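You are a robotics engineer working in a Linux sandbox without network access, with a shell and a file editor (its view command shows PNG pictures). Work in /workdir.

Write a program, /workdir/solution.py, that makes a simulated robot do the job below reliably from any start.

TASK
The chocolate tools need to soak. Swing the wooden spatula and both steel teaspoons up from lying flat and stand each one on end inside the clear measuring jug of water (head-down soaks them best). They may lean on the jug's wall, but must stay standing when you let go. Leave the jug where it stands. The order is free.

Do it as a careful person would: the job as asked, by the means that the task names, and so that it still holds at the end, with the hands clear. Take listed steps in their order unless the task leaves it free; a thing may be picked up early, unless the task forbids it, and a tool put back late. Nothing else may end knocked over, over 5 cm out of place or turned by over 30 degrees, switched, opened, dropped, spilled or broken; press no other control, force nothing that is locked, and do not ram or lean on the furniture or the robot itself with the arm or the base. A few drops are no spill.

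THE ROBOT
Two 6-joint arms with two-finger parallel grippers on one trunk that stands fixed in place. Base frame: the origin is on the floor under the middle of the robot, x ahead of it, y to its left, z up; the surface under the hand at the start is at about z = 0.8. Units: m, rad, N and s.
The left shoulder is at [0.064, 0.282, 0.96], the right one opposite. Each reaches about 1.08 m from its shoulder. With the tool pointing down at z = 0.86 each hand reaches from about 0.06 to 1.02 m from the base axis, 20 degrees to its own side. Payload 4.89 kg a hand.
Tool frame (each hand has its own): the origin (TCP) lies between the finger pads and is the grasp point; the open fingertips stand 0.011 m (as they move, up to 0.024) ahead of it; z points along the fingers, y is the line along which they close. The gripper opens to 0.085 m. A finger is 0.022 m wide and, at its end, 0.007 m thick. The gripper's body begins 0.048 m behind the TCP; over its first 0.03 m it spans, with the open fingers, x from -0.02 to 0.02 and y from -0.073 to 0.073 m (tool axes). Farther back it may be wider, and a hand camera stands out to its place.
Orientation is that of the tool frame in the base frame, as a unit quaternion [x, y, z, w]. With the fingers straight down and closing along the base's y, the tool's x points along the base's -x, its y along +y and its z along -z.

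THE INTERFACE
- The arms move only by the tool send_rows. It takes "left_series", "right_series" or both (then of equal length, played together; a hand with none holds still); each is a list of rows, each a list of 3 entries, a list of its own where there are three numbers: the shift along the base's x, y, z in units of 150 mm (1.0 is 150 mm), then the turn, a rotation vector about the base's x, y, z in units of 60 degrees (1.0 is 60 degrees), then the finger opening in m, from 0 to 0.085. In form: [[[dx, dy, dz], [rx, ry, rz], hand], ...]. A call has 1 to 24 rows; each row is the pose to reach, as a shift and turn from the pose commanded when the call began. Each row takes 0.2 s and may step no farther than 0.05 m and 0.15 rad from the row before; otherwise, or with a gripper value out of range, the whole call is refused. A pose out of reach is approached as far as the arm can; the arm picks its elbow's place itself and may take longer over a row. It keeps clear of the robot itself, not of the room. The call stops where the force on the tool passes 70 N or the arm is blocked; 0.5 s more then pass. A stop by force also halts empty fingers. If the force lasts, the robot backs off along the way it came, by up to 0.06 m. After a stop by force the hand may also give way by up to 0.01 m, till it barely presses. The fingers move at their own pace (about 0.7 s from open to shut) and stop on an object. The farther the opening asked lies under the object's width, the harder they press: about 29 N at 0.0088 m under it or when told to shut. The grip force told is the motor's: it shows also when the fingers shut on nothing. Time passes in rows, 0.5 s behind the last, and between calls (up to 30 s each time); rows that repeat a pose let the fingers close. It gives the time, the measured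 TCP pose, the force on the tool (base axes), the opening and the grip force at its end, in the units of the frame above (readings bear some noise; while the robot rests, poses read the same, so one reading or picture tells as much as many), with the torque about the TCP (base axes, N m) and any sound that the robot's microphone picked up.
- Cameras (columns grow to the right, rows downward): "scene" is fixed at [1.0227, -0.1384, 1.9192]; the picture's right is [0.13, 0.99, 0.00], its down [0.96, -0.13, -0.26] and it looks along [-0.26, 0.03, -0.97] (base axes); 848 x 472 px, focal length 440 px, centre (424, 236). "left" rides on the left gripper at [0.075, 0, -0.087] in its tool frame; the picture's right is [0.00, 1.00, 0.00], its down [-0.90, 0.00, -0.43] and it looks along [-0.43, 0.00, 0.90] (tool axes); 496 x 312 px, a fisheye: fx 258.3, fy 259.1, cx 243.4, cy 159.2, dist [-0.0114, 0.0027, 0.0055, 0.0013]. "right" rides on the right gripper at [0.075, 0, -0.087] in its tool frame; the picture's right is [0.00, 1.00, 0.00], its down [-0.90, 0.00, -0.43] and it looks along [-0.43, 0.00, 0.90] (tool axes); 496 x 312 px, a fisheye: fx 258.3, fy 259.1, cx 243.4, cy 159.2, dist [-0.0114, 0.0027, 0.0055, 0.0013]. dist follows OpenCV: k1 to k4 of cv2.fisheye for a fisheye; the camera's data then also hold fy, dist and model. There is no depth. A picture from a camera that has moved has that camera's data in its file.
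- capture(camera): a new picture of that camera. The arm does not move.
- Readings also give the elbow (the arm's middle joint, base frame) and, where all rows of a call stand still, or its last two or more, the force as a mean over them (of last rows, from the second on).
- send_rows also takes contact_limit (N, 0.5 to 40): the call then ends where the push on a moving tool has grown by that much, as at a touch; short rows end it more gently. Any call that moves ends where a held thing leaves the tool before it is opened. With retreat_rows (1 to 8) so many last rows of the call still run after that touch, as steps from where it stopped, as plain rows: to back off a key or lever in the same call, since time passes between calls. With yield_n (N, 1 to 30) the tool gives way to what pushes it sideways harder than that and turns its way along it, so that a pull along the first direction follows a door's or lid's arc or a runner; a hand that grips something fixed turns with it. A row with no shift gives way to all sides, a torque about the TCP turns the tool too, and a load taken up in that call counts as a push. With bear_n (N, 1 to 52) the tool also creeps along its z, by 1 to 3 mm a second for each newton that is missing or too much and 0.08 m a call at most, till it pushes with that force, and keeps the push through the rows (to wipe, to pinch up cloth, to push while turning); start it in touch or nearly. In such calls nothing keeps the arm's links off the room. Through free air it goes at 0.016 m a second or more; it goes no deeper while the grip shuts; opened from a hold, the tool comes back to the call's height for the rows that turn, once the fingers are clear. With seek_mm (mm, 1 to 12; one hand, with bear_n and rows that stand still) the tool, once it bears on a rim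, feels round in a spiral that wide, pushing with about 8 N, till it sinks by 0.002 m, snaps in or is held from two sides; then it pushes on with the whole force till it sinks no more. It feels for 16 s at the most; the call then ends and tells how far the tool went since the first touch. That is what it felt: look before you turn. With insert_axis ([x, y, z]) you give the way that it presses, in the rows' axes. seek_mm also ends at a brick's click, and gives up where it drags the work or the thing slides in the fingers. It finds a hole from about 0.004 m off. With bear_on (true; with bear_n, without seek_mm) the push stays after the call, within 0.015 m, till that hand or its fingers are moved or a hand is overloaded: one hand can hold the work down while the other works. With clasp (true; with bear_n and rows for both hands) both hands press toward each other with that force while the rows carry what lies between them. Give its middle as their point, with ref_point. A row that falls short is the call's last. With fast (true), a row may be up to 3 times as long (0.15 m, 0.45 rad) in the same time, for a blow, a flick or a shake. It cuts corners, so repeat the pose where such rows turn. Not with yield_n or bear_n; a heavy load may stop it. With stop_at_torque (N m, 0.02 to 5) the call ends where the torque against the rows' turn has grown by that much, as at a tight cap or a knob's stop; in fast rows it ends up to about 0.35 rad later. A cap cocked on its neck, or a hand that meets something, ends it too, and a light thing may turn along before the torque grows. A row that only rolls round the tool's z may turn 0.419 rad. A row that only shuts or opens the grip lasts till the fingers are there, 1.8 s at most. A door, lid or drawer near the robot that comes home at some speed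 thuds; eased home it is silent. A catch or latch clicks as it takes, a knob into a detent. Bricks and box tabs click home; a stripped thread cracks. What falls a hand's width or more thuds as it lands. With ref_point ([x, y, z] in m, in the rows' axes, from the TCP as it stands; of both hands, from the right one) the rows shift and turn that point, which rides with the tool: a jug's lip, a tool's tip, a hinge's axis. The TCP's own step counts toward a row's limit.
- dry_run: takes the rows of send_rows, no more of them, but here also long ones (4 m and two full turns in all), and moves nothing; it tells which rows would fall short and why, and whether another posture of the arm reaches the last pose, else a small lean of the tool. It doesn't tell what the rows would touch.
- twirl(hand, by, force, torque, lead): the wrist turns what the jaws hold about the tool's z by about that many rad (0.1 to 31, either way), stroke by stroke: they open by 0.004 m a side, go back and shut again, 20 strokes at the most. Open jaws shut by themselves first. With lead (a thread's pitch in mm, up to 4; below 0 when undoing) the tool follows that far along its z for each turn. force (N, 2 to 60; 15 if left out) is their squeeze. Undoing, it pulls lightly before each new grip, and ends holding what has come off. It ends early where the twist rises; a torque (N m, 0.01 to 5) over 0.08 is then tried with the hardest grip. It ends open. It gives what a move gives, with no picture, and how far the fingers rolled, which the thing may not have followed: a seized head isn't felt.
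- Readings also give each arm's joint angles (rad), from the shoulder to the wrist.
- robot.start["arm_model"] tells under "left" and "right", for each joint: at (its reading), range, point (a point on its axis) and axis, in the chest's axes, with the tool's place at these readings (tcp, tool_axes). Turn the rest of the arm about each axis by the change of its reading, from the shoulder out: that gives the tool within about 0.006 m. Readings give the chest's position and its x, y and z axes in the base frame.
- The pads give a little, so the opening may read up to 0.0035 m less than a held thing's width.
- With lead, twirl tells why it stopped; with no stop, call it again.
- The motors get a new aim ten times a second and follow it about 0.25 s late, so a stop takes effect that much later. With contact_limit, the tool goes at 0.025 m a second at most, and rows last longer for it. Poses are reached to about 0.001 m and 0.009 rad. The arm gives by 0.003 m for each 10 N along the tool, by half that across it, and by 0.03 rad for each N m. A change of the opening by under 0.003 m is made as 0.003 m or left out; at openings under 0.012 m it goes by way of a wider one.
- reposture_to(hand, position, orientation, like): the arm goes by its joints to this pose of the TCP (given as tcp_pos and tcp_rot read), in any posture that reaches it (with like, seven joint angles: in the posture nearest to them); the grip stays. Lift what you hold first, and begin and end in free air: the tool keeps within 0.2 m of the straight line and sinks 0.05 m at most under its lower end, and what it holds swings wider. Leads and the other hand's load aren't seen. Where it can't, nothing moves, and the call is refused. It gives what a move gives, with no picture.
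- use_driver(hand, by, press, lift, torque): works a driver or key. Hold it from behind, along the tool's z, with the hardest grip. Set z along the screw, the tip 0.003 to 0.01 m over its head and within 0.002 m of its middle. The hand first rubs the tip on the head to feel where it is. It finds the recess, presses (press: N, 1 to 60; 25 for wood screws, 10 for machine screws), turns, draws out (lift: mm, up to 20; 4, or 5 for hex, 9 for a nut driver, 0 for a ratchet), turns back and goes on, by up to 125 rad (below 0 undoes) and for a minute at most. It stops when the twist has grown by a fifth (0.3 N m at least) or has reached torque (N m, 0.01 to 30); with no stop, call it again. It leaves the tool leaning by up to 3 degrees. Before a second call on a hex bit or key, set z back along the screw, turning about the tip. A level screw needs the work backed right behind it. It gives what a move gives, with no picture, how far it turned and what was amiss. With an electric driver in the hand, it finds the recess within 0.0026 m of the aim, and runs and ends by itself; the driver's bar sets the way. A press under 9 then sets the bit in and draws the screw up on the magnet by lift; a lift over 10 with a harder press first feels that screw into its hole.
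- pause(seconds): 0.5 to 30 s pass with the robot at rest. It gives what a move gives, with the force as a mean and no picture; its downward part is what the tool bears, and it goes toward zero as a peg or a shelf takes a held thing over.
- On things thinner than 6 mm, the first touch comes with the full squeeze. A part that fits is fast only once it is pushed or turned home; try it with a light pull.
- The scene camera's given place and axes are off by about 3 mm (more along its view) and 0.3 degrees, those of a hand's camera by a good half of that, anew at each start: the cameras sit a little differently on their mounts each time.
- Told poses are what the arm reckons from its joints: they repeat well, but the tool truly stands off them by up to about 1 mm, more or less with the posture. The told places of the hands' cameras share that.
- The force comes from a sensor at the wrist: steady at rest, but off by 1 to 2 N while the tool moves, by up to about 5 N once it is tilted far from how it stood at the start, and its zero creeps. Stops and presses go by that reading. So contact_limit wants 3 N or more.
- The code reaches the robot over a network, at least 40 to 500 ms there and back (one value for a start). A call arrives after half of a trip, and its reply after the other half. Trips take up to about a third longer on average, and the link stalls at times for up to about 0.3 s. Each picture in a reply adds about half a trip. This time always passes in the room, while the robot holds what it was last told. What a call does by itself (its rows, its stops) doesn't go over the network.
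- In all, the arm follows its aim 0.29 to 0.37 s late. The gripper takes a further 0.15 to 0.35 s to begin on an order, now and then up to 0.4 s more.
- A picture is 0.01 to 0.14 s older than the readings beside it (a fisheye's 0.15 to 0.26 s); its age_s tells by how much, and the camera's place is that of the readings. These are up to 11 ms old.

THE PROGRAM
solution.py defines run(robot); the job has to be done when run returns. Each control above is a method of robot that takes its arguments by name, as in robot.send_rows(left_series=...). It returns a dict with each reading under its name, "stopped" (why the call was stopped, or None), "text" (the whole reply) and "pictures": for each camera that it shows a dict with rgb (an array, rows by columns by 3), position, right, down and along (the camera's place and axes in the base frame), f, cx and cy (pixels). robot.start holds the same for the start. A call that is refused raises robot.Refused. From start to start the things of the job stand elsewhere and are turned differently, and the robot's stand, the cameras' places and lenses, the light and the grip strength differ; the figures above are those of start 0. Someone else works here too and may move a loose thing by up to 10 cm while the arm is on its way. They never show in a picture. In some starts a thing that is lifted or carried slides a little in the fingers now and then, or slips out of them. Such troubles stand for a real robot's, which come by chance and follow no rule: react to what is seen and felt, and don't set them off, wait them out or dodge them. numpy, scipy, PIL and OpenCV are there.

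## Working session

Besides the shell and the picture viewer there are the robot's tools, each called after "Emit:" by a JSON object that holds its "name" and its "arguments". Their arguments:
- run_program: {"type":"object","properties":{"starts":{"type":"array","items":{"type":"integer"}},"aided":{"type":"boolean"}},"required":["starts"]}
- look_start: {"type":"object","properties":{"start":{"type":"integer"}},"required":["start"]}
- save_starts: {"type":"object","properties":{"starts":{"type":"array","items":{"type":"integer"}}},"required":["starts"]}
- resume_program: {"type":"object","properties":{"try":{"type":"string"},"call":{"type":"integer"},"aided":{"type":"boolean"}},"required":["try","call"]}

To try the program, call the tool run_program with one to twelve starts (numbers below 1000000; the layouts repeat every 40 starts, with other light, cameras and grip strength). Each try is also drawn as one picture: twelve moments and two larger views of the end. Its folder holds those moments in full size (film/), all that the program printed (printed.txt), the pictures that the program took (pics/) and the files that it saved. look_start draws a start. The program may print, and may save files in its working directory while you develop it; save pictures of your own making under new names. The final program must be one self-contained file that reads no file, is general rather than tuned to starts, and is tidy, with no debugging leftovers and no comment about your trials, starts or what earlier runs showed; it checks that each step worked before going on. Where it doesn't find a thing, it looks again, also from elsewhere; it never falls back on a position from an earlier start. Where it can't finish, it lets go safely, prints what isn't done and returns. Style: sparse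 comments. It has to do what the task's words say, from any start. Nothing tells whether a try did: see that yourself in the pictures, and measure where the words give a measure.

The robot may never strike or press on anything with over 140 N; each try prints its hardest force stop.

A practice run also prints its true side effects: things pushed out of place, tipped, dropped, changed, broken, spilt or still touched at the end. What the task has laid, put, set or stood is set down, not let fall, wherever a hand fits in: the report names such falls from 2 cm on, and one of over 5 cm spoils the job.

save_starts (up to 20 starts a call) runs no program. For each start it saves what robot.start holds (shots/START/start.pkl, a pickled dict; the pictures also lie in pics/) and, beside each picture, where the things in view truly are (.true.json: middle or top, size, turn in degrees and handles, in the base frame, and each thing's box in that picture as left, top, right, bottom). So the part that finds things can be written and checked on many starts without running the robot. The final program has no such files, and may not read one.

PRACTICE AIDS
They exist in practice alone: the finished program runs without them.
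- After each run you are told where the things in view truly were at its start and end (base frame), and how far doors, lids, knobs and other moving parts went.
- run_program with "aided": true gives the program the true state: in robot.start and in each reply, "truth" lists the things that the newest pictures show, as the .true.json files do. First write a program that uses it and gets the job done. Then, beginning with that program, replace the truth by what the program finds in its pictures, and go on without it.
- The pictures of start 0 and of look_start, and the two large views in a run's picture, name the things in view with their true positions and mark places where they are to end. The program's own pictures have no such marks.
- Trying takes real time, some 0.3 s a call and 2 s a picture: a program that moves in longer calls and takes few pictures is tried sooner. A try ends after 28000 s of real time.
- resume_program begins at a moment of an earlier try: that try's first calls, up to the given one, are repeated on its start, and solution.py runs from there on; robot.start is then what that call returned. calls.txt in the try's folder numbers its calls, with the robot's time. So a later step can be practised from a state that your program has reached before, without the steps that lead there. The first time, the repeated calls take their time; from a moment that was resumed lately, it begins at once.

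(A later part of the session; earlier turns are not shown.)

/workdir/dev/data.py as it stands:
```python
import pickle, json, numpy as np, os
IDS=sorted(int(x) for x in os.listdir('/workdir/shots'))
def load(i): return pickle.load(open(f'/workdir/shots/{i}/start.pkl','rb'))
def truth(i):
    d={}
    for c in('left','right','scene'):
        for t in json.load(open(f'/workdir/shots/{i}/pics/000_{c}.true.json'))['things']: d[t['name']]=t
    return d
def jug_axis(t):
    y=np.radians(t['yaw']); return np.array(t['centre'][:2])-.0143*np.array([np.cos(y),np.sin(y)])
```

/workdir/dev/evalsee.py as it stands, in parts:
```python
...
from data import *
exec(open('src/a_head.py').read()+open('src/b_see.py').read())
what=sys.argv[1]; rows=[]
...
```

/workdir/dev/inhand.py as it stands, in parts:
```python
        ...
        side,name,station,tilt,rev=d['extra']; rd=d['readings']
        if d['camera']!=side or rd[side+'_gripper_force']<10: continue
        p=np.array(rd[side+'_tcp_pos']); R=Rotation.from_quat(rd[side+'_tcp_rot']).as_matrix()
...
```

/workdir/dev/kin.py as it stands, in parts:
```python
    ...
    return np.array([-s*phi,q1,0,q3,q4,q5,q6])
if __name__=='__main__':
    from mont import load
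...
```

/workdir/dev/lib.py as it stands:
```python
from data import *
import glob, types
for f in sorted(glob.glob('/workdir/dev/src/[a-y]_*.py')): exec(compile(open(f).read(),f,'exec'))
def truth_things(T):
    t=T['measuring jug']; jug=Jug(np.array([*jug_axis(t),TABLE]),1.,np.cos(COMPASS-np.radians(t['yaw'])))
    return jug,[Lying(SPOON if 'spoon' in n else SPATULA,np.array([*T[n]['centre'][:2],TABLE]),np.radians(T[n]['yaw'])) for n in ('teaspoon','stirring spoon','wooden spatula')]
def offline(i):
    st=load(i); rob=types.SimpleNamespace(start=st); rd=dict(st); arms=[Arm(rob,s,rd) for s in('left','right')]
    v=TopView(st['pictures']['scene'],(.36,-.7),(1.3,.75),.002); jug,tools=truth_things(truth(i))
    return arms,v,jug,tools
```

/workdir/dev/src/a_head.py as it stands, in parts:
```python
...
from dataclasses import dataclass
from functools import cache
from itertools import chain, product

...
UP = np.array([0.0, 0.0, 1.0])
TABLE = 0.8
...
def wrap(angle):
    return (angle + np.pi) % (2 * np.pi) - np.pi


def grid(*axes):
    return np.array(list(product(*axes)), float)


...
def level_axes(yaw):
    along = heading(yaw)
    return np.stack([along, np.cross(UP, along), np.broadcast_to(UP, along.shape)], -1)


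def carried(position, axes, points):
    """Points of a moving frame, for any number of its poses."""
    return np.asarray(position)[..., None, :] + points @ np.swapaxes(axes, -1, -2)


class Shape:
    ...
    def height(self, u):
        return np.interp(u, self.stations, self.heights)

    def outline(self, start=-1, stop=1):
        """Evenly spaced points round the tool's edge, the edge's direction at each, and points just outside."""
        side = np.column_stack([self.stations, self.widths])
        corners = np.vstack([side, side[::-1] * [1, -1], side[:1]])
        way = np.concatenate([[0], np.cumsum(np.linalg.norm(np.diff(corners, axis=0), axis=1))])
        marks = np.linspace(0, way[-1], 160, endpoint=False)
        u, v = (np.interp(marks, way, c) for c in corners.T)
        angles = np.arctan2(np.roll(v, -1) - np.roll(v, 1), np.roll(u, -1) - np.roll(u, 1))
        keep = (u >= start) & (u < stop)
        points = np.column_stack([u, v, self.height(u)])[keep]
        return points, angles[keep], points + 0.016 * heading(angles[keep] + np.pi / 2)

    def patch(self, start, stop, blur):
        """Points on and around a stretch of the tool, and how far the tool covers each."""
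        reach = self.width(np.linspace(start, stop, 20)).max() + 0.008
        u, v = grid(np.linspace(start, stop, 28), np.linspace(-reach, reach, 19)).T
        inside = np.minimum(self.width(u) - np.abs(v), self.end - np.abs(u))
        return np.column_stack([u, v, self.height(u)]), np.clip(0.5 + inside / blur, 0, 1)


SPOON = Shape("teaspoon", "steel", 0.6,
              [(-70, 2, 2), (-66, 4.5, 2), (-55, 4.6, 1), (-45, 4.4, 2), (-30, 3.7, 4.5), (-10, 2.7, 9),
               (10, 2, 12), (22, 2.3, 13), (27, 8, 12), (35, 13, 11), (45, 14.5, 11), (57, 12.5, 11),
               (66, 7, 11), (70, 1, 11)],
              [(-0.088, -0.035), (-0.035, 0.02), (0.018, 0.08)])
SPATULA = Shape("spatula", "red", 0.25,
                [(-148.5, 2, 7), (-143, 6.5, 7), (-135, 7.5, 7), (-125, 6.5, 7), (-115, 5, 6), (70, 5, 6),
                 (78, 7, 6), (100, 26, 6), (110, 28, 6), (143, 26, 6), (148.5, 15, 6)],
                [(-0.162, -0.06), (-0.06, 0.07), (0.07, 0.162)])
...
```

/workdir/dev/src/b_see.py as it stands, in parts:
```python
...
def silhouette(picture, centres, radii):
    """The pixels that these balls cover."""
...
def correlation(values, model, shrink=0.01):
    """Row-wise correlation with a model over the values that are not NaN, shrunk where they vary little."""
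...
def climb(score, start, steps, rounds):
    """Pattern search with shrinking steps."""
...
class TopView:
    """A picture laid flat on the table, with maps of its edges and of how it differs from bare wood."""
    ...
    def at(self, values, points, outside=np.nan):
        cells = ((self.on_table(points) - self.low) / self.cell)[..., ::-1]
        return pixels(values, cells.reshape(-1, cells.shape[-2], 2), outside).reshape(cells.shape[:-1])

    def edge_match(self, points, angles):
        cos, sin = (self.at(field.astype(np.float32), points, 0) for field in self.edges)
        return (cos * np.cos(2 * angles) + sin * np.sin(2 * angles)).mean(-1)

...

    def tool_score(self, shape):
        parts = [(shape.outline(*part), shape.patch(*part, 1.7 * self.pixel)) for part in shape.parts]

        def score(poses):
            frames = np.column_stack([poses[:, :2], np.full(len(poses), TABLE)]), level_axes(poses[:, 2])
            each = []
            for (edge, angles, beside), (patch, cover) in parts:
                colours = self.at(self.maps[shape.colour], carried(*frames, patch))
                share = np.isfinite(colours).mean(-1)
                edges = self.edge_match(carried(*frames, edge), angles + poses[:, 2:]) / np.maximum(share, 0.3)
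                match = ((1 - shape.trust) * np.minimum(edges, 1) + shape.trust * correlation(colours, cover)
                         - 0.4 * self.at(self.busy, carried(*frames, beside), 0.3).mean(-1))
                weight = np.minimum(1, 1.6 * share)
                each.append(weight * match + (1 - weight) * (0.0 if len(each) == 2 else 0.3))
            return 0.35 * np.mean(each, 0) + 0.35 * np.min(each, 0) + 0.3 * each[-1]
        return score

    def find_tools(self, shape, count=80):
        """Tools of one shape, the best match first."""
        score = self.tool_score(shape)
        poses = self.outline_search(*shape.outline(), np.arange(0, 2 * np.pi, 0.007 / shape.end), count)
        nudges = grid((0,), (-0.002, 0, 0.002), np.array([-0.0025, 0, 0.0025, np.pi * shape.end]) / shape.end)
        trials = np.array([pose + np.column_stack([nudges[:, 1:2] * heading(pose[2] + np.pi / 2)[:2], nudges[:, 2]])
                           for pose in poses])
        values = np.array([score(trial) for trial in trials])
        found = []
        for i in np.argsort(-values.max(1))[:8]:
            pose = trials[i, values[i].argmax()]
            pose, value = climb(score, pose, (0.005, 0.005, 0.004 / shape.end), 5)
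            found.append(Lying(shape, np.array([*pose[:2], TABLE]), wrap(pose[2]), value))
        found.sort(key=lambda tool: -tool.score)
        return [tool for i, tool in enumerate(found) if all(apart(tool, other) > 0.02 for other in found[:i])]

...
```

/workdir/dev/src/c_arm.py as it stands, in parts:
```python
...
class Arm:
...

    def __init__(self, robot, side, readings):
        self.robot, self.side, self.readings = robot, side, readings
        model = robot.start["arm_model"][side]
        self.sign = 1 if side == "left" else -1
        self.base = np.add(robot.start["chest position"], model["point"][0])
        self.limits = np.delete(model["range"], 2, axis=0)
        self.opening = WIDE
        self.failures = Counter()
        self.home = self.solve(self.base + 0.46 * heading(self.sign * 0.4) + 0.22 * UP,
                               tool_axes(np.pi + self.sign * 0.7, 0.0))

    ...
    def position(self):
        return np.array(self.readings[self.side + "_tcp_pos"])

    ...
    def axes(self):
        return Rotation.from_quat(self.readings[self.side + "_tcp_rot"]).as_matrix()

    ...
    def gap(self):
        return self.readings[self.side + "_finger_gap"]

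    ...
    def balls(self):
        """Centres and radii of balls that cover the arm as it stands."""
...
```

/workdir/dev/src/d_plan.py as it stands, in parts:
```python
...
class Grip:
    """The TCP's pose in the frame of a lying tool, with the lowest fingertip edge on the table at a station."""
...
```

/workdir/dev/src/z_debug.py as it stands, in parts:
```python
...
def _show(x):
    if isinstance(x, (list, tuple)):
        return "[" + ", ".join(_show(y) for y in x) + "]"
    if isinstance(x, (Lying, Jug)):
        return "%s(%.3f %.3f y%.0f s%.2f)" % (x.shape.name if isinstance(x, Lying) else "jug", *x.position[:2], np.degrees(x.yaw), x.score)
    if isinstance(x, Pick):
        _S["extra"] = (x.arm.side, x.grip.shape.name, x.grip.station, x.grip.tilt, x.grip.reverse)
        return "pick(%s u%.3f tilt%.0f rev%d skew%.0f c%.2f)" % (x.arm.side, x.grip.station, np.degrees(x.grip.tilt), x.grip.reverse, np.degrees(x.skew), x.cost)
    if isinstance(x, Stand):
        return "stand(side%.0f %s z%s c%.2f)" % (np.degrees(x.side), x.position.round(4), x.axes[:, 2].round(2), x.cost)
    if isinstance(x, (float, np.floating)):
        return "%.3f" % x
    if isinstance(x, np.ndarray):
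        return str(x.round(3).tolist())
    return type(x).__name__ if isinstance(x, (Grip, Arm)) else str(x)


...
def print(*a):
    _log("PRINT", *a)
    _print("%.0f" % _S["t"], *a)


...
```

```bash
cd /workdir/dev && export OMP_NUM_THREADS=1 OPENBLAS_NUM_THREADS=1 && cat > held_data.py <<'E'
from lib import *
def held_cases(pattern='0[01][019]*',tags=('put_in/look_at_jug','put_in/lower','put_in')):
    for r in sorted(glob.glob(f'/workdir/runs/{pattern}')):
        for f in sorted(glob.glob(r+'/c*.pkl')):
            d=pickle.load(open(f,'rb'))
            if not d.get('extra') or d['camera']=='scene' or d['tag'] not in tags: continue
            side,name,station,tilt,rev=d['extra']; rd=d['readings']
            if d['camera']!=side or rd[side+'_gripper_force']<10 or rd[side+'_finger_gap']<.001: continue
            p=np.array(rd[side+'_tcp_pos']); R=Rotation.from_quat(rd[side+'_tcp_rot']).as_matrix()
            g=Grip(SPOON if name=='teaspoon' else SPATULA,station,tilt,rev)
            A=R@g.axes.T; o=p-A@g.position
            ks=[k for k in d['truth'] if k!='J' and (k=='W')==(name!='teaspoon')]
            k=min(ks,key=lambda k:np.linalg.norm(d['truth'][k]['centre']-o)); t=d['truth'][k]
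            c=np.array(t['centre']); h=np.array(t['handles'][0]); tl=np.radians(t['tilt']); yw=np.radians(t['yaw'])
            gap=rd[side+'_finger_gap']
            # object's z axis: in the hand's xz plane, at the told tilt
            best=None
            for down in (0,1):
                for ph in np.radians(np.arange(-25,25,.25)):
                    B=A@Rotation.from_euler('y',ph).as_matrix()@np.diag([1,-1,-1] if down else [1,1,1])
                    e=abs(np.arccos(B[2,2])-tl)/.02+np.linalg.norm(c+B[:,0]*(-.0195 if name=='teaspoon' else -.0617)-h)/.002
                    if name=='teaspoon' and abs(B[2,0])<.97: e+=abs(wrap(np.arctan2(B[1,0],B[0,0])-yw))/.5
                    if best is None or e<best[0]: best=(e,B,down,ph)
            _,B,down,ph=best
            tip=c+B@[g.shape.end,0,g.shape.tip[2]-(.007 if name=='teaspoon' else .0057)]
            d.update(file=f[14:],grip=g,A=A,o=o,p=p,R=R,gap=gap,side=side,dtip=(tip-o)@A-g.shape.tip,down=down,pivot=np.degrees(ph),fiterr=best[0],key=k)
            yield d
if __name__=='__main__':
    ims=[]
    for d in held_cases():
        print(d['file'],d['key'],d['tag'].ljust(20),'tilt%.0f'%np.degrees(d['grip'].tilt),d['gap'],(d['dtip']*1000).round(0),'down',d['down'],'pivot %.1f'%d['pivot'],'e%.1f'%d['fiterr'])
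        if d['key']!='W' and d['tag']=='put_in/look_at_jug' and '011' in d['file']:
            im=d['picture']['rgb'][20:,183:303].copy(); cv2.putText(im,d['file'][9:15],(2,12),0,.4,(255,0,0),1); ims.append(cv2.resize(im,None,fx=1.5,fy=1.5))
    while len(ims)%8: ims.append(ims[0]*0)
    from PIL import Image
    Image.fromarray(np.vstack([np.hstack(ims[i:i+8]) for i in range(0,len(ims),8)])).save('z.png')
E
python held_data.py
```

```text
009_start4/c006.pkl R put_in               tilt55 0.0076 [-6. -0. -1.] down 0 pivot 0.8 e0.4
009_start4/c009.pkl R put_in               tilt55 0.0076 [-5.  0. -1.] down 0 pivot 0.8 e0.5
009_start4/c020.pkl L put_in               tilt55 0.0076 [-2. -0. -0.] down 0 pivot 0.8 e0.6
009_start4/c023.pkl L put_in               tilt55 0.0028 [-2. -3. -4.] down 1 pivot -3.2 e1.8
009_start4/c030.pkl W put_in               tilt40 0.0116 [-1. -1. -3.] down 0 pivot 1.0 e0.6
009_start4/c033.pkl W put_in               tilt40 0.0116 [-1. -1.  5.] down 0 pivot -1.2 e0.5
010_start0/c007.pkl L put_in/look_at_jug   tilt56 0.0077 [-2.  1. -3.] down 0 pivot 2.5 e1.1
010_start0/c008.pkl L put_in               tilt56 0.0077 [-3.  1. -1.] down 0 pivot 1.2 e0.4
010_start0/c009.pkl L put_in               tilt56 0.0077 [-3.  1. -1.] down 0 pivot 1.0 e0.4
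010_start0/c014.pkl R put_in/look_at_jug   tilt51 0.0028 [ -8.  -3. -36.] down 1 pivot 24.5 e5.1
010_start0/c015.pkl R put_in               tilt51 0.0028 [ 1. -3. -4.] down 1 pivot -2.8 e1.7
010_start0/c016.pkl R put_in               tilt51 0.0028 [ 0. -3. -3.] down 1 pivot -2.8 e1.7
010_start0/c021.pkl W put_in/look_at_jug   tilt50 0.0115 [-0. -0.  1.] down 0 pivot -0.2 e0.8
010_start0/c022.pkl W put_in               tilt50 0.0115 [-1. -0.  1.] down 0 pivot -0.2 e0.6
010_start0/c023.pkl W put_in               tilt50 0.0115 [-1.  0.  1.] down 0 pivot -0.2 e0.6
010_start2/c014.pkl R put_in/look_at_jug   tilt56 0.0081 [-3.  0.  0.] down 0 pivot 0.2 e0.4
010_start2/c015.pkl R put_in               tilt56 0.0081 [-3.  0.  0.] down 0 pivot 0.2 e0.6
010_start2/c016.pkl R put_in               tilt56 0.0081 [-5.  1.  1.] down 0 pivot -0.8 e0.5
010_start2/c023.pkl L put_in/look_at_jug   tilt56 0.0081 [ 5. -0. -2.] down 0 pivot 2.2 e0.9
010_start2/c024.pkl L put_in               tilt56 0.0081 [ 4. -0. -1.] down 0 pivot 1.2 e0.6
010_start2/c025.pkl L put_in               tilt56 0.0023 [ 4.  3. -0.] down 1 pivot -6.0 e1.9
011_start1/c010.pkl R put_in/look_at_jug   tilt56 0.0075 [-1. -0. -4.] down 0 pivot 3.2 e0.6
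011_start1/c011.pkl R put_in/lower         tilt56 0.0029 [-1.  4. -2.] down 1 pivot -4.5 e2.1
011_start1/c017.pkl L put_in/look_at_jug   tilt56 0.0085 [ -3.   0. -24.] down 1 pivot 8.8 e0.5
011_start1/c018.pkl L put_in/lower         tilt56 0.0085 [-5. -0. -9.] down 0 pivot 5.2 e0.4
011_start1/c022.pkl W put_in/look_at_jug   tilt50 0.012 [-0.  0. -0.] down 0 pivot 0.0 e0.5
011_start1/c023.pkl W put_in/lower         tilt50 0.012 [-1.  0. -1.] down 0 pivot 0.2 e0.6
011_start2/c008.pkl R put_in/look_at_jug   tilt56 0.0029 [ -7.   4. -24.] down 1 pivot 15.0 e3.4
011_start2/c009.pkl R put_in/lower         tilt56 0.0029 [-3.  4. -2.] down 1 pivot -3.5 e1.8
011_start2/c014.pkl L put_in/look_at_jug   tilt56 0.0081 [-5. -0. -6.] down 0 pivot 3.2 e0.6
011_start2/c015.pkl L put_in/lower         tilt56 0.0081 [-6.  0. -6.] down 0 pivot 3.2 e0.3
011_start2/c019.pkl W put_in/look_at_jug   tilt50 0.0117 [ -1.  -0. -10.] down 0 pivot 3.0 e0.4
011_start2/c020.pkl W put_in/look_at_jug   tilt50 0.0117 [ -4.  -0. -35.] down 0 pivot 11.0 e0.6
011_start2/c021.pkl W put_in/look_at_jug   tilt50 0.0117 [  5.  -0. -22.] down 0 pivot 9.2 e0.2
011_start2/c022.pkl W put_in/look_at_jug   tilt50 0.0117 [  8.  -0. -11.] down 0 pivot 7.5 e0.5
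011_start2/c027.pkl W put_in/look_at_jug   tilt50 0.0117 [ -3.  -1. -19.] down 0 pivot 6.2 e0.8
011_start2/c028.pkl W put_in/lower         tilt50 0.0117 [ -5.  -1. -33.] down 0 pivot 10.2 e0.4
011_start3/c005.pkl L put_in/look_at_jug   tilt56 0.0081 [-1. -1. -0.] down 0 pivot 0.5 e0.9
011_start3/c006.pkl L put_in/lower         tilt56 0.0081 [-2. -1.  0.] down 0 pivot -0.2 e0.3
011_start3/c012.pkl R put_in/look_at_jug   tilt56 0.0075 [-2.  0. -2.] down 0 pivot 2.2 e0.7
011_start3/c013.pkl R put_in/lower         tilt56 0.0075 [-2.  0. -2.] down 0 pivot 1.5 e0.5
011_start3/c020.pkl W put_in/look_at_jug   tilt50 0.012 [-3. -0.  1.] down 0 pivot -0.5 e0.7
011_start3/c021.pkl W put_in/lower         tilt50 0.012 [-2. -1. -1.] down 0 pivot 0.2 e0.5
011_start4/c012.pkl L put_in/look_at_jug   tilt56 0.0028 [ -4.  -2. -31.] down 1 pivot 16.8 e2.8
011_start4/c013.pkl L put_in/lower         tilt56 0.0028 [-0. -4. -8.] down 1 pivot -2.8 e1.9
011_start4/c017.pkl R put_in/look_at_jug   tilt56 0.008 [-2. -0. -3.] down 0 pivot 1.8 e0.3
011_start4/c018.pkl R put_in/lower         tilt56 0.008 [-2.  0. -3.] down 0 pivot 2.0 e0.5
011_start4/c024.pkl W put_in/look_at_jug   tilt50 0.012 [-2. -1.  0.] down 0 pivot -0.2 e0.7
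011_start4/c025.pkl W put_in/look_at_jug   tilt50 0.0116 [-2. -1. -9.] down 0 pivot 3.7 e0.7
011_start4/c026.pkl W put_in/look_at_jug   tilt50 0.0116 [ -3.   0. -27.] down 0 pivot 9.2 e0.5
011_start4/c027.pkl W put_in/lower         tilt50 0.0116 [ -2.  -0. -16.] down 0 pivot 5.8 e0.2
011_start5/c005.pkl L put_in/look_at_jug   tilt56 0.0085 [ 1. -1. -0.] down 0 pivot 0.5 e0.8
011_start5/c006.pkl L put_in/lower         tilt56 0.0085 [ 0. -0. -0.] down 0 pivot 0.0 e0.3
011_start5/c012.pkl R put_in/look_at_jug   tilt56 0.0085 [ 1.  1. -0.] down 0 pivot 0.5 e0.8
011_start5/c013.pkl R put_in/lower         tilt56 0.0085 [ 1.  2. -0.] down 0 pivot 0.8 e0.7
011_start5/c017.pkl W put_in/look_at_jug   tilt50 0.0121 [ 3.  0. -2.] down 0 pivot 0.5 e0.3
011_start5/c018.pkl W put_in/lower         tilt50 0.0121 [ 2. -0. -2.] down 0 pivot 0.8 e0.5
011_start6/c004.pkl R put_in/look_at_jug   tilt56 0.0029 [ -5.  -3. -28.] down 1 pivot 18.5 e4.3
011_start6/c005.pkl R put_in/lower         tilt56 0.0023 [ 3. -3. -3.] down 1 pivot -3.0 e1.3
011_start6/c009.pkl L put_in/look_at_jug   tilt51 0.0023 [ -5.  -3. -37.] down 1 pivot 23.0 e5.0
011_start6/c010.pkl L put_in/lower         tilt51 0.0023 [ 1. -3. -9.] down 1 pivot -0.8 e1.6
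011_start6/c014.pkl W put_in/look_at_jug   tilt50 0.012 [ 1.  0. -1.] down 0 pivot 0.2 e0.6
011_start6/c015.pkl W put_in/look_at_jug   tilt50 0.0116 [ -1.  -0. -30.] down 0 pivot 9.2 e0.2
011_start6/c016.pkl W put_in/lower         tilt50 0.0116 [ -2.   0. -31.] down 0 pivot 9.8 e0.3
011_start7/c005.pkl R put_in/look_at_jug   tilt56 0.008 [-1. -0. -0.] down 0 pivot 0.2 e0.5
011_start7/c006.pkl R put_in/lower         tilt56 0.008 [-0.  0. -1.] down 0 pivot 0.8 e0.4
011_start7/c011.pkl L put_in/look_at_jug   tilt56 0.008 [-3. -0. -3.] down 0 pivot 1.8 e0.7
011_start7/c012.pkl L put_in/lower         tilt56 0.0077 [-7.  0. -3.] down 0 pivot 1.0 e0.6
011_start7/c016.pkl W put_in/look_at_jug   tilt50 0.0121 [ 2. -0. -1.] down 0 pivot 0.5 e0.6
011_start7/c017.pkl W put_in/lower         tilt50 0.0116 [ 1.  0. -3.] down 0 pivot 1.0 e0.6
011_start8/c004.pkl L put_in/look_at_jug   tilt51 0.0027 [ -8.   3. -30.] down 1 pivot 21.5 e5.2
011_start8/c005.pkl L put_in/lower         tilt51 0.0027 [-1.  3. -3.] down 1 pivot -2.0 e1.9
011_start8/c018.pkl R put_in/look_at_jug   tilt56 0.0081 [ 0. -1.  0.] down 0 pivot 0.2 e0.8
011_start8/c019.pkl R put_in/lower         tilt56 0.0081 [ 1. -1. -2.] down 0 pivot 0.8 e0.6
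011_start8/c023.pkl W put_in/look_at_jug   tilt50 0.012 [ 1.  0. -5.] down 0 pivot 1.5 e0.3
011_start8/c024.pkl W put_in/lower         tilt50 0.0117 [ 2.  0. -2.] down 0 pivot 1.0 e0.4
```

View /workdir/dev/z.png

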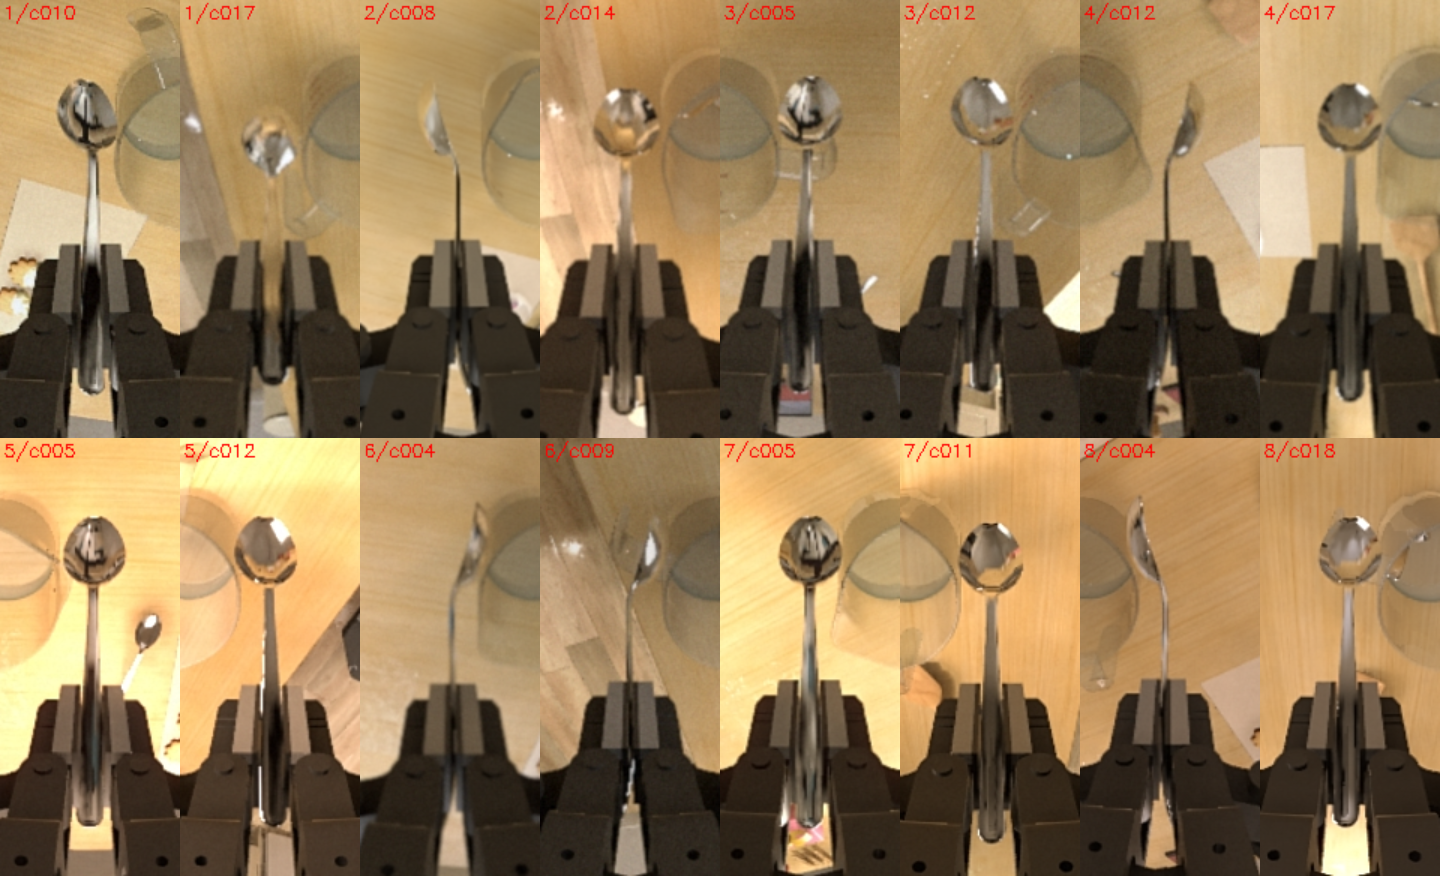

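```bash
cd /workdir/dev && export OMP_NUM_THREADS=1 OPENBLAS_NUM_THREADS=1 && python - <<'E'
def sub(f,a,b):
    s=open(f).read(); assert s.count(a)==1,(f,a,s.count(a)); open(f,'w').write(s.replace(a,b))
A,B,C,D='src/a_head.py','src/b_see.py','src/c_arm.py','src/d_plan.py'
sub(A,'''    def outline(self, start''','''    @cache
    def outline(self, start''')
sub(A,'''    def patch(self, start''','''    @cache
    def patch(self, start''')
s=open(B).read()
a=s.index('    def tool_score('); b=s.index('    def find_tools(')
s=s[:a]+'''    def part_match(self, shape, part, position, axes, unseen):
        """How well a stretch of a tool shows at each of these poses; what is out of view counts as given."""
        (edge, angles, beside), (patch, cover) = shape.outline(*part), shape.patch(*part, 1.7 * self.pixel)
        colours = self.at(self.maps[shape.colour], carried(position, axes, patch))
        share = np.isfinite(colours).mean(-1)
        edges = self.edge_match(carried(position, axes, edge), angles + np.arctan2(axes[:, 1, :1], axes[:, 0, :1]))
        match = ((1 - shape.trust) * np.minimum(edges / np.maximum(share, 0.3), 1) + shape.trust * correlation(colours, cover)
                 - 0.4 * self.at(self.busy, carried(position, axes, beside), 0.3).mean(-1))
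        weight = np.minimum(1, 1.6 * share)
        return weight * match + (1 - weight) * unseen

    def tool_match(self, shape, poses):
        frames = np.column_stack([poses[:, :2], np.full(len(poses), TABLE)]), level_axes(poses[:, 2])
        each = [self.part_match(shape, part, *frames, unseen) for part, unseen in zip(shape.parts, (0.3, 0.3, 0.0))]
        return 0.35 * np.mean(each, 0) + 0.35 * np.min(each, 0) + 0.3 * each[-1]

'''+s[b:]
s=s.replace("score = self.tool_score(shape)","score = partial(self.tool_match, shape)")
open(B,'w').write(s)
sub(A,'import cache\n','import cache, partial\n')
E
cat > fit_held.py <<'E'
from held_data import *
import time
def seen_from(picture, origin, axes):
    turned = {name: np.array(picture[name]) @ axes for name in ("right", "down", "along")}
    return {**picture, **turned, "position": (picture["position"] - origin) @ axes + TABLE * UP}
def fit(d,show=False):
    g=d['grip']; shape=g.shape
    rob=types.SimpleNamespace(start=d['start']); arm=Arm(rob,d['side'],d['readings'])
    hidden=silhouette(d['picture'],*arm.balls())
    view=TopView(seen_from(d['picture'],d['o'],d['A']),(g.station,-0.07),(shape.end*1.7,0.07),0.001,hidden)
    pinch=np.array([g.station,0,shape.height(g.station)])
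    def frames(t):
        axes=Rotation.from_euler('ZY',t[:,[2,1]]).as_matrix()
        return pinch+TABLE*UP+(axes@(t[:,:1]*[1,0,0]-pinch)[...,None])[...,0],axes
    def raw(t): return view.part_match(shape,shape.parts[-1],*frames(t),0.2)
    def score(t): return raw(t)-KS*t[:,0]**2-KP*np.abs(t[:,1])-5*t[:,2]**2
    T=grid((0,),np.radians(np.arange(-6,18.1,1)),np.radians((-2,0,2)))
    v=score(T); best,val=climb(score,T[v.argmax()],(0.004,0.02,0.02),4)
    p,a=frames(best[None]); tip=p[0]+a[0]@shape.tip-TABLE*UP-shape.tip
    return best,val,tip,raw(np.zeros((1,3)))[0],view
KS,KP=2000,.3
if __name__=='__main__':
  for d in held_cases('01*'):
    if d['tag']=='put_in': continue
    t=time.time(); best,val,tip,nom,view=fit(d)
    print(d['file'],d['key'],d['tag'][7:].ljust(12),d['gap'],'true',(d['dtip']*1000).round(0),'est',(tip*1000).round(0),'err %3.0f'%((tip-d['dtip'])[2]*1000),'s%.2f nom %.2f'%(val,nom),'FLIP' if d['gap']<.004 else '','%.1fs'%(time.time()-t))
E
python fit_held.py
```

```text
010_start0/c007.pkl L look_at_jug  0.0077 true [-2.  1. -3.] est [-1.  2. -1.] err   2 s0.65 nom 0.57  0.1s
010_start0/c014.pkl R look_at_jug  0.0028 true [ -8.  -3. -36.] est [-0. -0. -0.] err  36 s0.21 nom 0.21 FLIP 0.0s
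010_start0/c021.pkl W look_at_jug  0.0115 true [-0. -0.  1.] est [-3. -2.  5.] err   4 s0.86 nom 0.59  0.1s
010_start2/c014.pkl R look_at_jug  0.0081 true [-3.  0.  0.] est [-0. -1.  0.] err   0 s0.71 nom 0.67  0.0s
010_start2/c023.pkl L look_at_jug  0.0081 true [ 5. -0. -2.] est [1. 5. 5.] err   7 s0.36 nom 0.21  0.1s
011_start1/c010.pkl R look_at_jug  0.0075 true [-1. -0. -4.] est [ 1. -0. -6.] err  -2 s0.61 nom 0.57  0.1s
011_start1/c011.pkl R lower        0.0029 true [-1.  4. -2.] est [  0.   1. -15.] err -12 s0.11 nom 0.05 FLIP 0.1s
011_start1/c017.pkl L look_at_jug  0.0085 true [ -3.   0. -24.] est [ -1.   1. -33.] err  -9 s0.47 nom -0.00  0.1s
011_start1/c018.pkl L lower        0.0085 true [-5. -0. -9.] est [ -3.  -2. -35.] err -25 s0.16 nom -0.10  0.1s
011_start1/c022.pkl W look_at_jug  0.012 true [-0.  0. -0.] est [-2. -3.  5.] err   6 s0.70 nom 0.63  0.1s
011_start1/c023.pkl W lower        0.012 true [-1.  0. -1.] est [-1. -1.  2.] err   3 s0.30 nom 0.24  0.1s
011_start2/c008.pkl R look_at_jug  0.0029 true [ -7.   4. -24.] est [-0.  0. -7.] err  17 s0.31 nom 0.23 FLIP 0.1s
011_start2/c009.pkl R lower        0.0029 true [-3.  4. -2.] est [ 1.  3. -0.] err   2 s0.05 nom 0.03 FLIP 0.1s
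011_start2/c014.pkl L look_at_jug  0.0081 true [-5. -0. -6.] est [-3.  3. -5.] err   1 s0.37 nom 0.26  0.1s
011_start2/c015.pkl L lower        0.0081 true [-6.  0. -6.] est [ 1. -4. 10.] err  16 s0.13 nom 0.06  0.1s
011_start2/c019.pkl W look_at_jug  0.0117 true [ -1.  -0. -10.] est [-3.  4. -5.] err   5 s0.64 nom 0.36  0.1s
011_start2/c020.pkl W look_at_jug  0.0117 true [ -4.  -0. -35.] est [ -6.   3. -30.] err   5 s0.65 nom -0.01  0.1s
011_start2/c021.pkl W look_at_jug  0.0117 true [  5.  -0. -22.] est [  2.   3. -16.] err   6 s0.56 nom 0.22  0.1s
011_start2/c022.pkl W look_at_jug  0.0117 true [  8.  -0. -11.] est [-0.  3.  8.] err  18 s0.64 nom 0.52  0.1s
011_start2/c027.pkl W look_at_jug  0.0117 true [ -3.  -1. -19.] est [ -5.   4. -14.] err   6 s0.63 nom 0.16  0.1s
011_start2/c028.pkl W lower        0.0117 true [ -5.  -1. -33.] est [ -6.   2. -35.] err  -2 s0.45 nom -0.03  0.1s
011_start3/c005.pkl L look_at_jug  0.0081 true [-1. -1. -0.] est [ 0. -0.  0.] err   0 s0.67 nom 0.66  0.1s
011_start3/c006.pkl L lower        0.0081 true [-2. -1.  0.] est [-1.  0.  0.] err  -0 s-0.01 nom -0.02  0.1s
011_start3/c012.pkl R look_at_jug  0.0075 true [-2.  0. -2.] est [-0.  6. -0.] err   2 s0.59 nom 0.39  0.1s
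011_start3/c013.pkl R lower        0.0075 true [-2.  0. -2.] est [1. 5. 0.] err   2 s0.03 nom -0.02  0.1s
011_start3/c020.pkl W look_at_jug  0.012 true [-3. -0.  1.] est [-0.  0.  2.] err   1 s0.64 nom 0.58  0.1s
011_start3/c021.pkl W lower        0.012 true [-2. -1. -1.] est [-1.  3. -1.] err  -1 s0.30 nom 0.25  0.1s
011_start4/c012.pkl L look_at_jug  0.0028 true [ -4.  -2. -31.] est [ -1.   0. -15.] err  16 s0.17 nom 0.11 FLIP 0.0s
011_start4/c013.pkl L lower        0.0028 true [-0. -4. -8.] est [1. 0. 6.] err  14 s0.02 nom -0.09 FLIP 0.1s
011_start4/c017.pkl R look_at_jug  0.008 true [-2. -0. -3.] est [-2.  1. -2.] err   1 s0.62 nom 0.50  0.1s
011_start4/c018.pkl R lower        0.008 true [-2.  0. -3.] est [-1.  1. -4.] err  -1 s0.15 nom 0.06  0.1s
011_start4/c024.pkl W look_at_jug  0.012 true [-2. -1.  0.] est [-2.  1.  2.] err   2 s0.69 nom 0.66  0.1s
011_start4/c025.pkl W look_at_jug  0.0116 true [-2. -1. -9.] est [-3.  1. -6.] err   3 s0.80 nom 0.39  0.1s
011_start4/c026.pkl W look_at_jug  0.0116 true [ -3.   0. -27.] est [ -3.   3. -24.] err   3 s0.64 nom 0.09  0.1s
011_start4/c027.pkl W lower        0.0116 true [ -2.  -0. -16.] est [ -3.   0. -15.] err   1 s0.45 nom 0.12  0.1s
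011_start5/c005.pkl L look_at_jug  0.0085 true [ 1. -1. -0.] est [ 1. -3. -0.] err   0 s0.82 nom 0.61  0.1s
011_start5/c006.pkl L lower        0.0085 true [ 0. -0. -0.] est [ 1. -3. -8.] err  -8 s0.09 nom 0.03  0.0s
011_start5/c012.pkl R look_at_jug  0.0085 true [ 1.  1. -0.] est [-1.  2. -1.] err  -1 s0.65 nom 0.51  0.1s
011_start5/c013.pkl R lower        0.0085 true [ 1.  2. -0.] est [  2.   2. -12.] err -12 s0.11 nom 0.04  0.1s
011_start5/c017.pkl W look_at_jug  0.0121 true [ 3.  0. -2.] est [-1. -5.  0.] err   2 s0.73 nom 0.42  0.1s
011_start5/c018.pkl W lower        0.0121 true [ 2. -0. -2.] est [ 2. -2. -7.] err  -5 s0.43 nom 0.24  0.0s
011_start6/c004.pkl R look_at_jug  0.0029 true [ -5.  -3. -28.] est [ 0. -3.  0.] err  28 s0.16 nom 0.13 FLIP 0.0s
011_start6/c005.pkl R lower        0.0023 true [ 3. -3. -3.] est [-1.  2. -0.] err   3 s0.10 nom 0.08 FLIP 0.1s
011_start6/c009.pkl L look_at_jug  0.0023 true [ -5.  -3. -37.] est [  1.  -0. -12.] err  24 s0.20 nom 0.18 FLIP 0.1s
011_start6/c010.pkl L lower        0.0023 true [ 1. -3. -9.] est [ -0.   3. -15.] err  -6 s0.15 nom 0.04 FLIP 0.1s
011_start6/c014.pkl W look_at_jug  0.012 true [ 1.  0. -1.] est [1. 0. 2.] err   3 s0.63 nom 0.56  0.1s
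011_start6/c015.pkl W look_at_jug  0.0116 true [ -1.  -0. -30.] est [ -4.  -1. -28.] err   2 s0.76 nom 0.00  0.1s
011_start6/c016.pkl W lower        0.0116 true [ -2.   0. -31.] est [ -5.  -1. -36.] err  -5 s0.40 nom -0.09  0.1s
011_start7/c005.pkl R look_at_jug  0.008 true [-1. -0. -0.] est [ 0. -0. -1.] err  -0 s0.81 nom 0.81  0.1s
011_start7/c006.pkl R lower        0.008 true [-0.  0. -1.] est [  2.   0. -12.] err -11 s0.24 nom 0.16  0.0s
011_start7/c011.pkl L look_at_jug  0.008 true [-3. -0. -3.] est [-4. -2. -1.] err   2 s0.61 nom 0.45  0.1s
011_start7/c012.pkl L lower        0.0077 true [-7.  0. -3.] est [ -1.  -1. -18.] err -15 s0.14 nom 0.02  0.1s
011_start7/c016.pkl W look_at_jug  0.0121 true [ 2. -0. -1.] est [-1.  0.  0.] err   1 s0.79 nom 0.77  0.0s
011_start7/c017.pkl W lower        0.0116 true [ 1.  0. -3.] est [ 2.  2. -7.] err  -5 s0.47 nom 0.36  0.1s
011_start8/c004.pkl L look_at_jug  0.0027 true [ -8.   3. -30.] est [-0.  6.  1.] err  30 s0.27 nom 0.09 FLIP 0.0s
011_start8/c005.pkl L lower        0.0027 true [-1.  3. -3.] est [-1.  2. -4.] err  -1 s0.14 nom 0.10 FLIP 0.0s
011_start8/c018.pkl R look_at_jug  0.0081 true [ 0. -1.  0.] est [-1.  1. -1.] err  -1 s0.59 nom 0.54  0.1s
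011_start8/c019.pkl R lower        0.0081 true [ 1. -1. -2.] est [ 0. -2. -1.] err   1 s0.09 nom 0.07  0.1s
011_start8/c023.pkl W look_at_jug  0.012 true [ 1.  0. -5.] est [-2.  2. -4.] err   0 s0.66 nom 0.44  0.0s
011_start8/c024.pkl W lower        0.0117 true [ 2.  0. -2.] est [  1.   4. -10.] err  -8 s0.35 nom 0.11  0.0s
```

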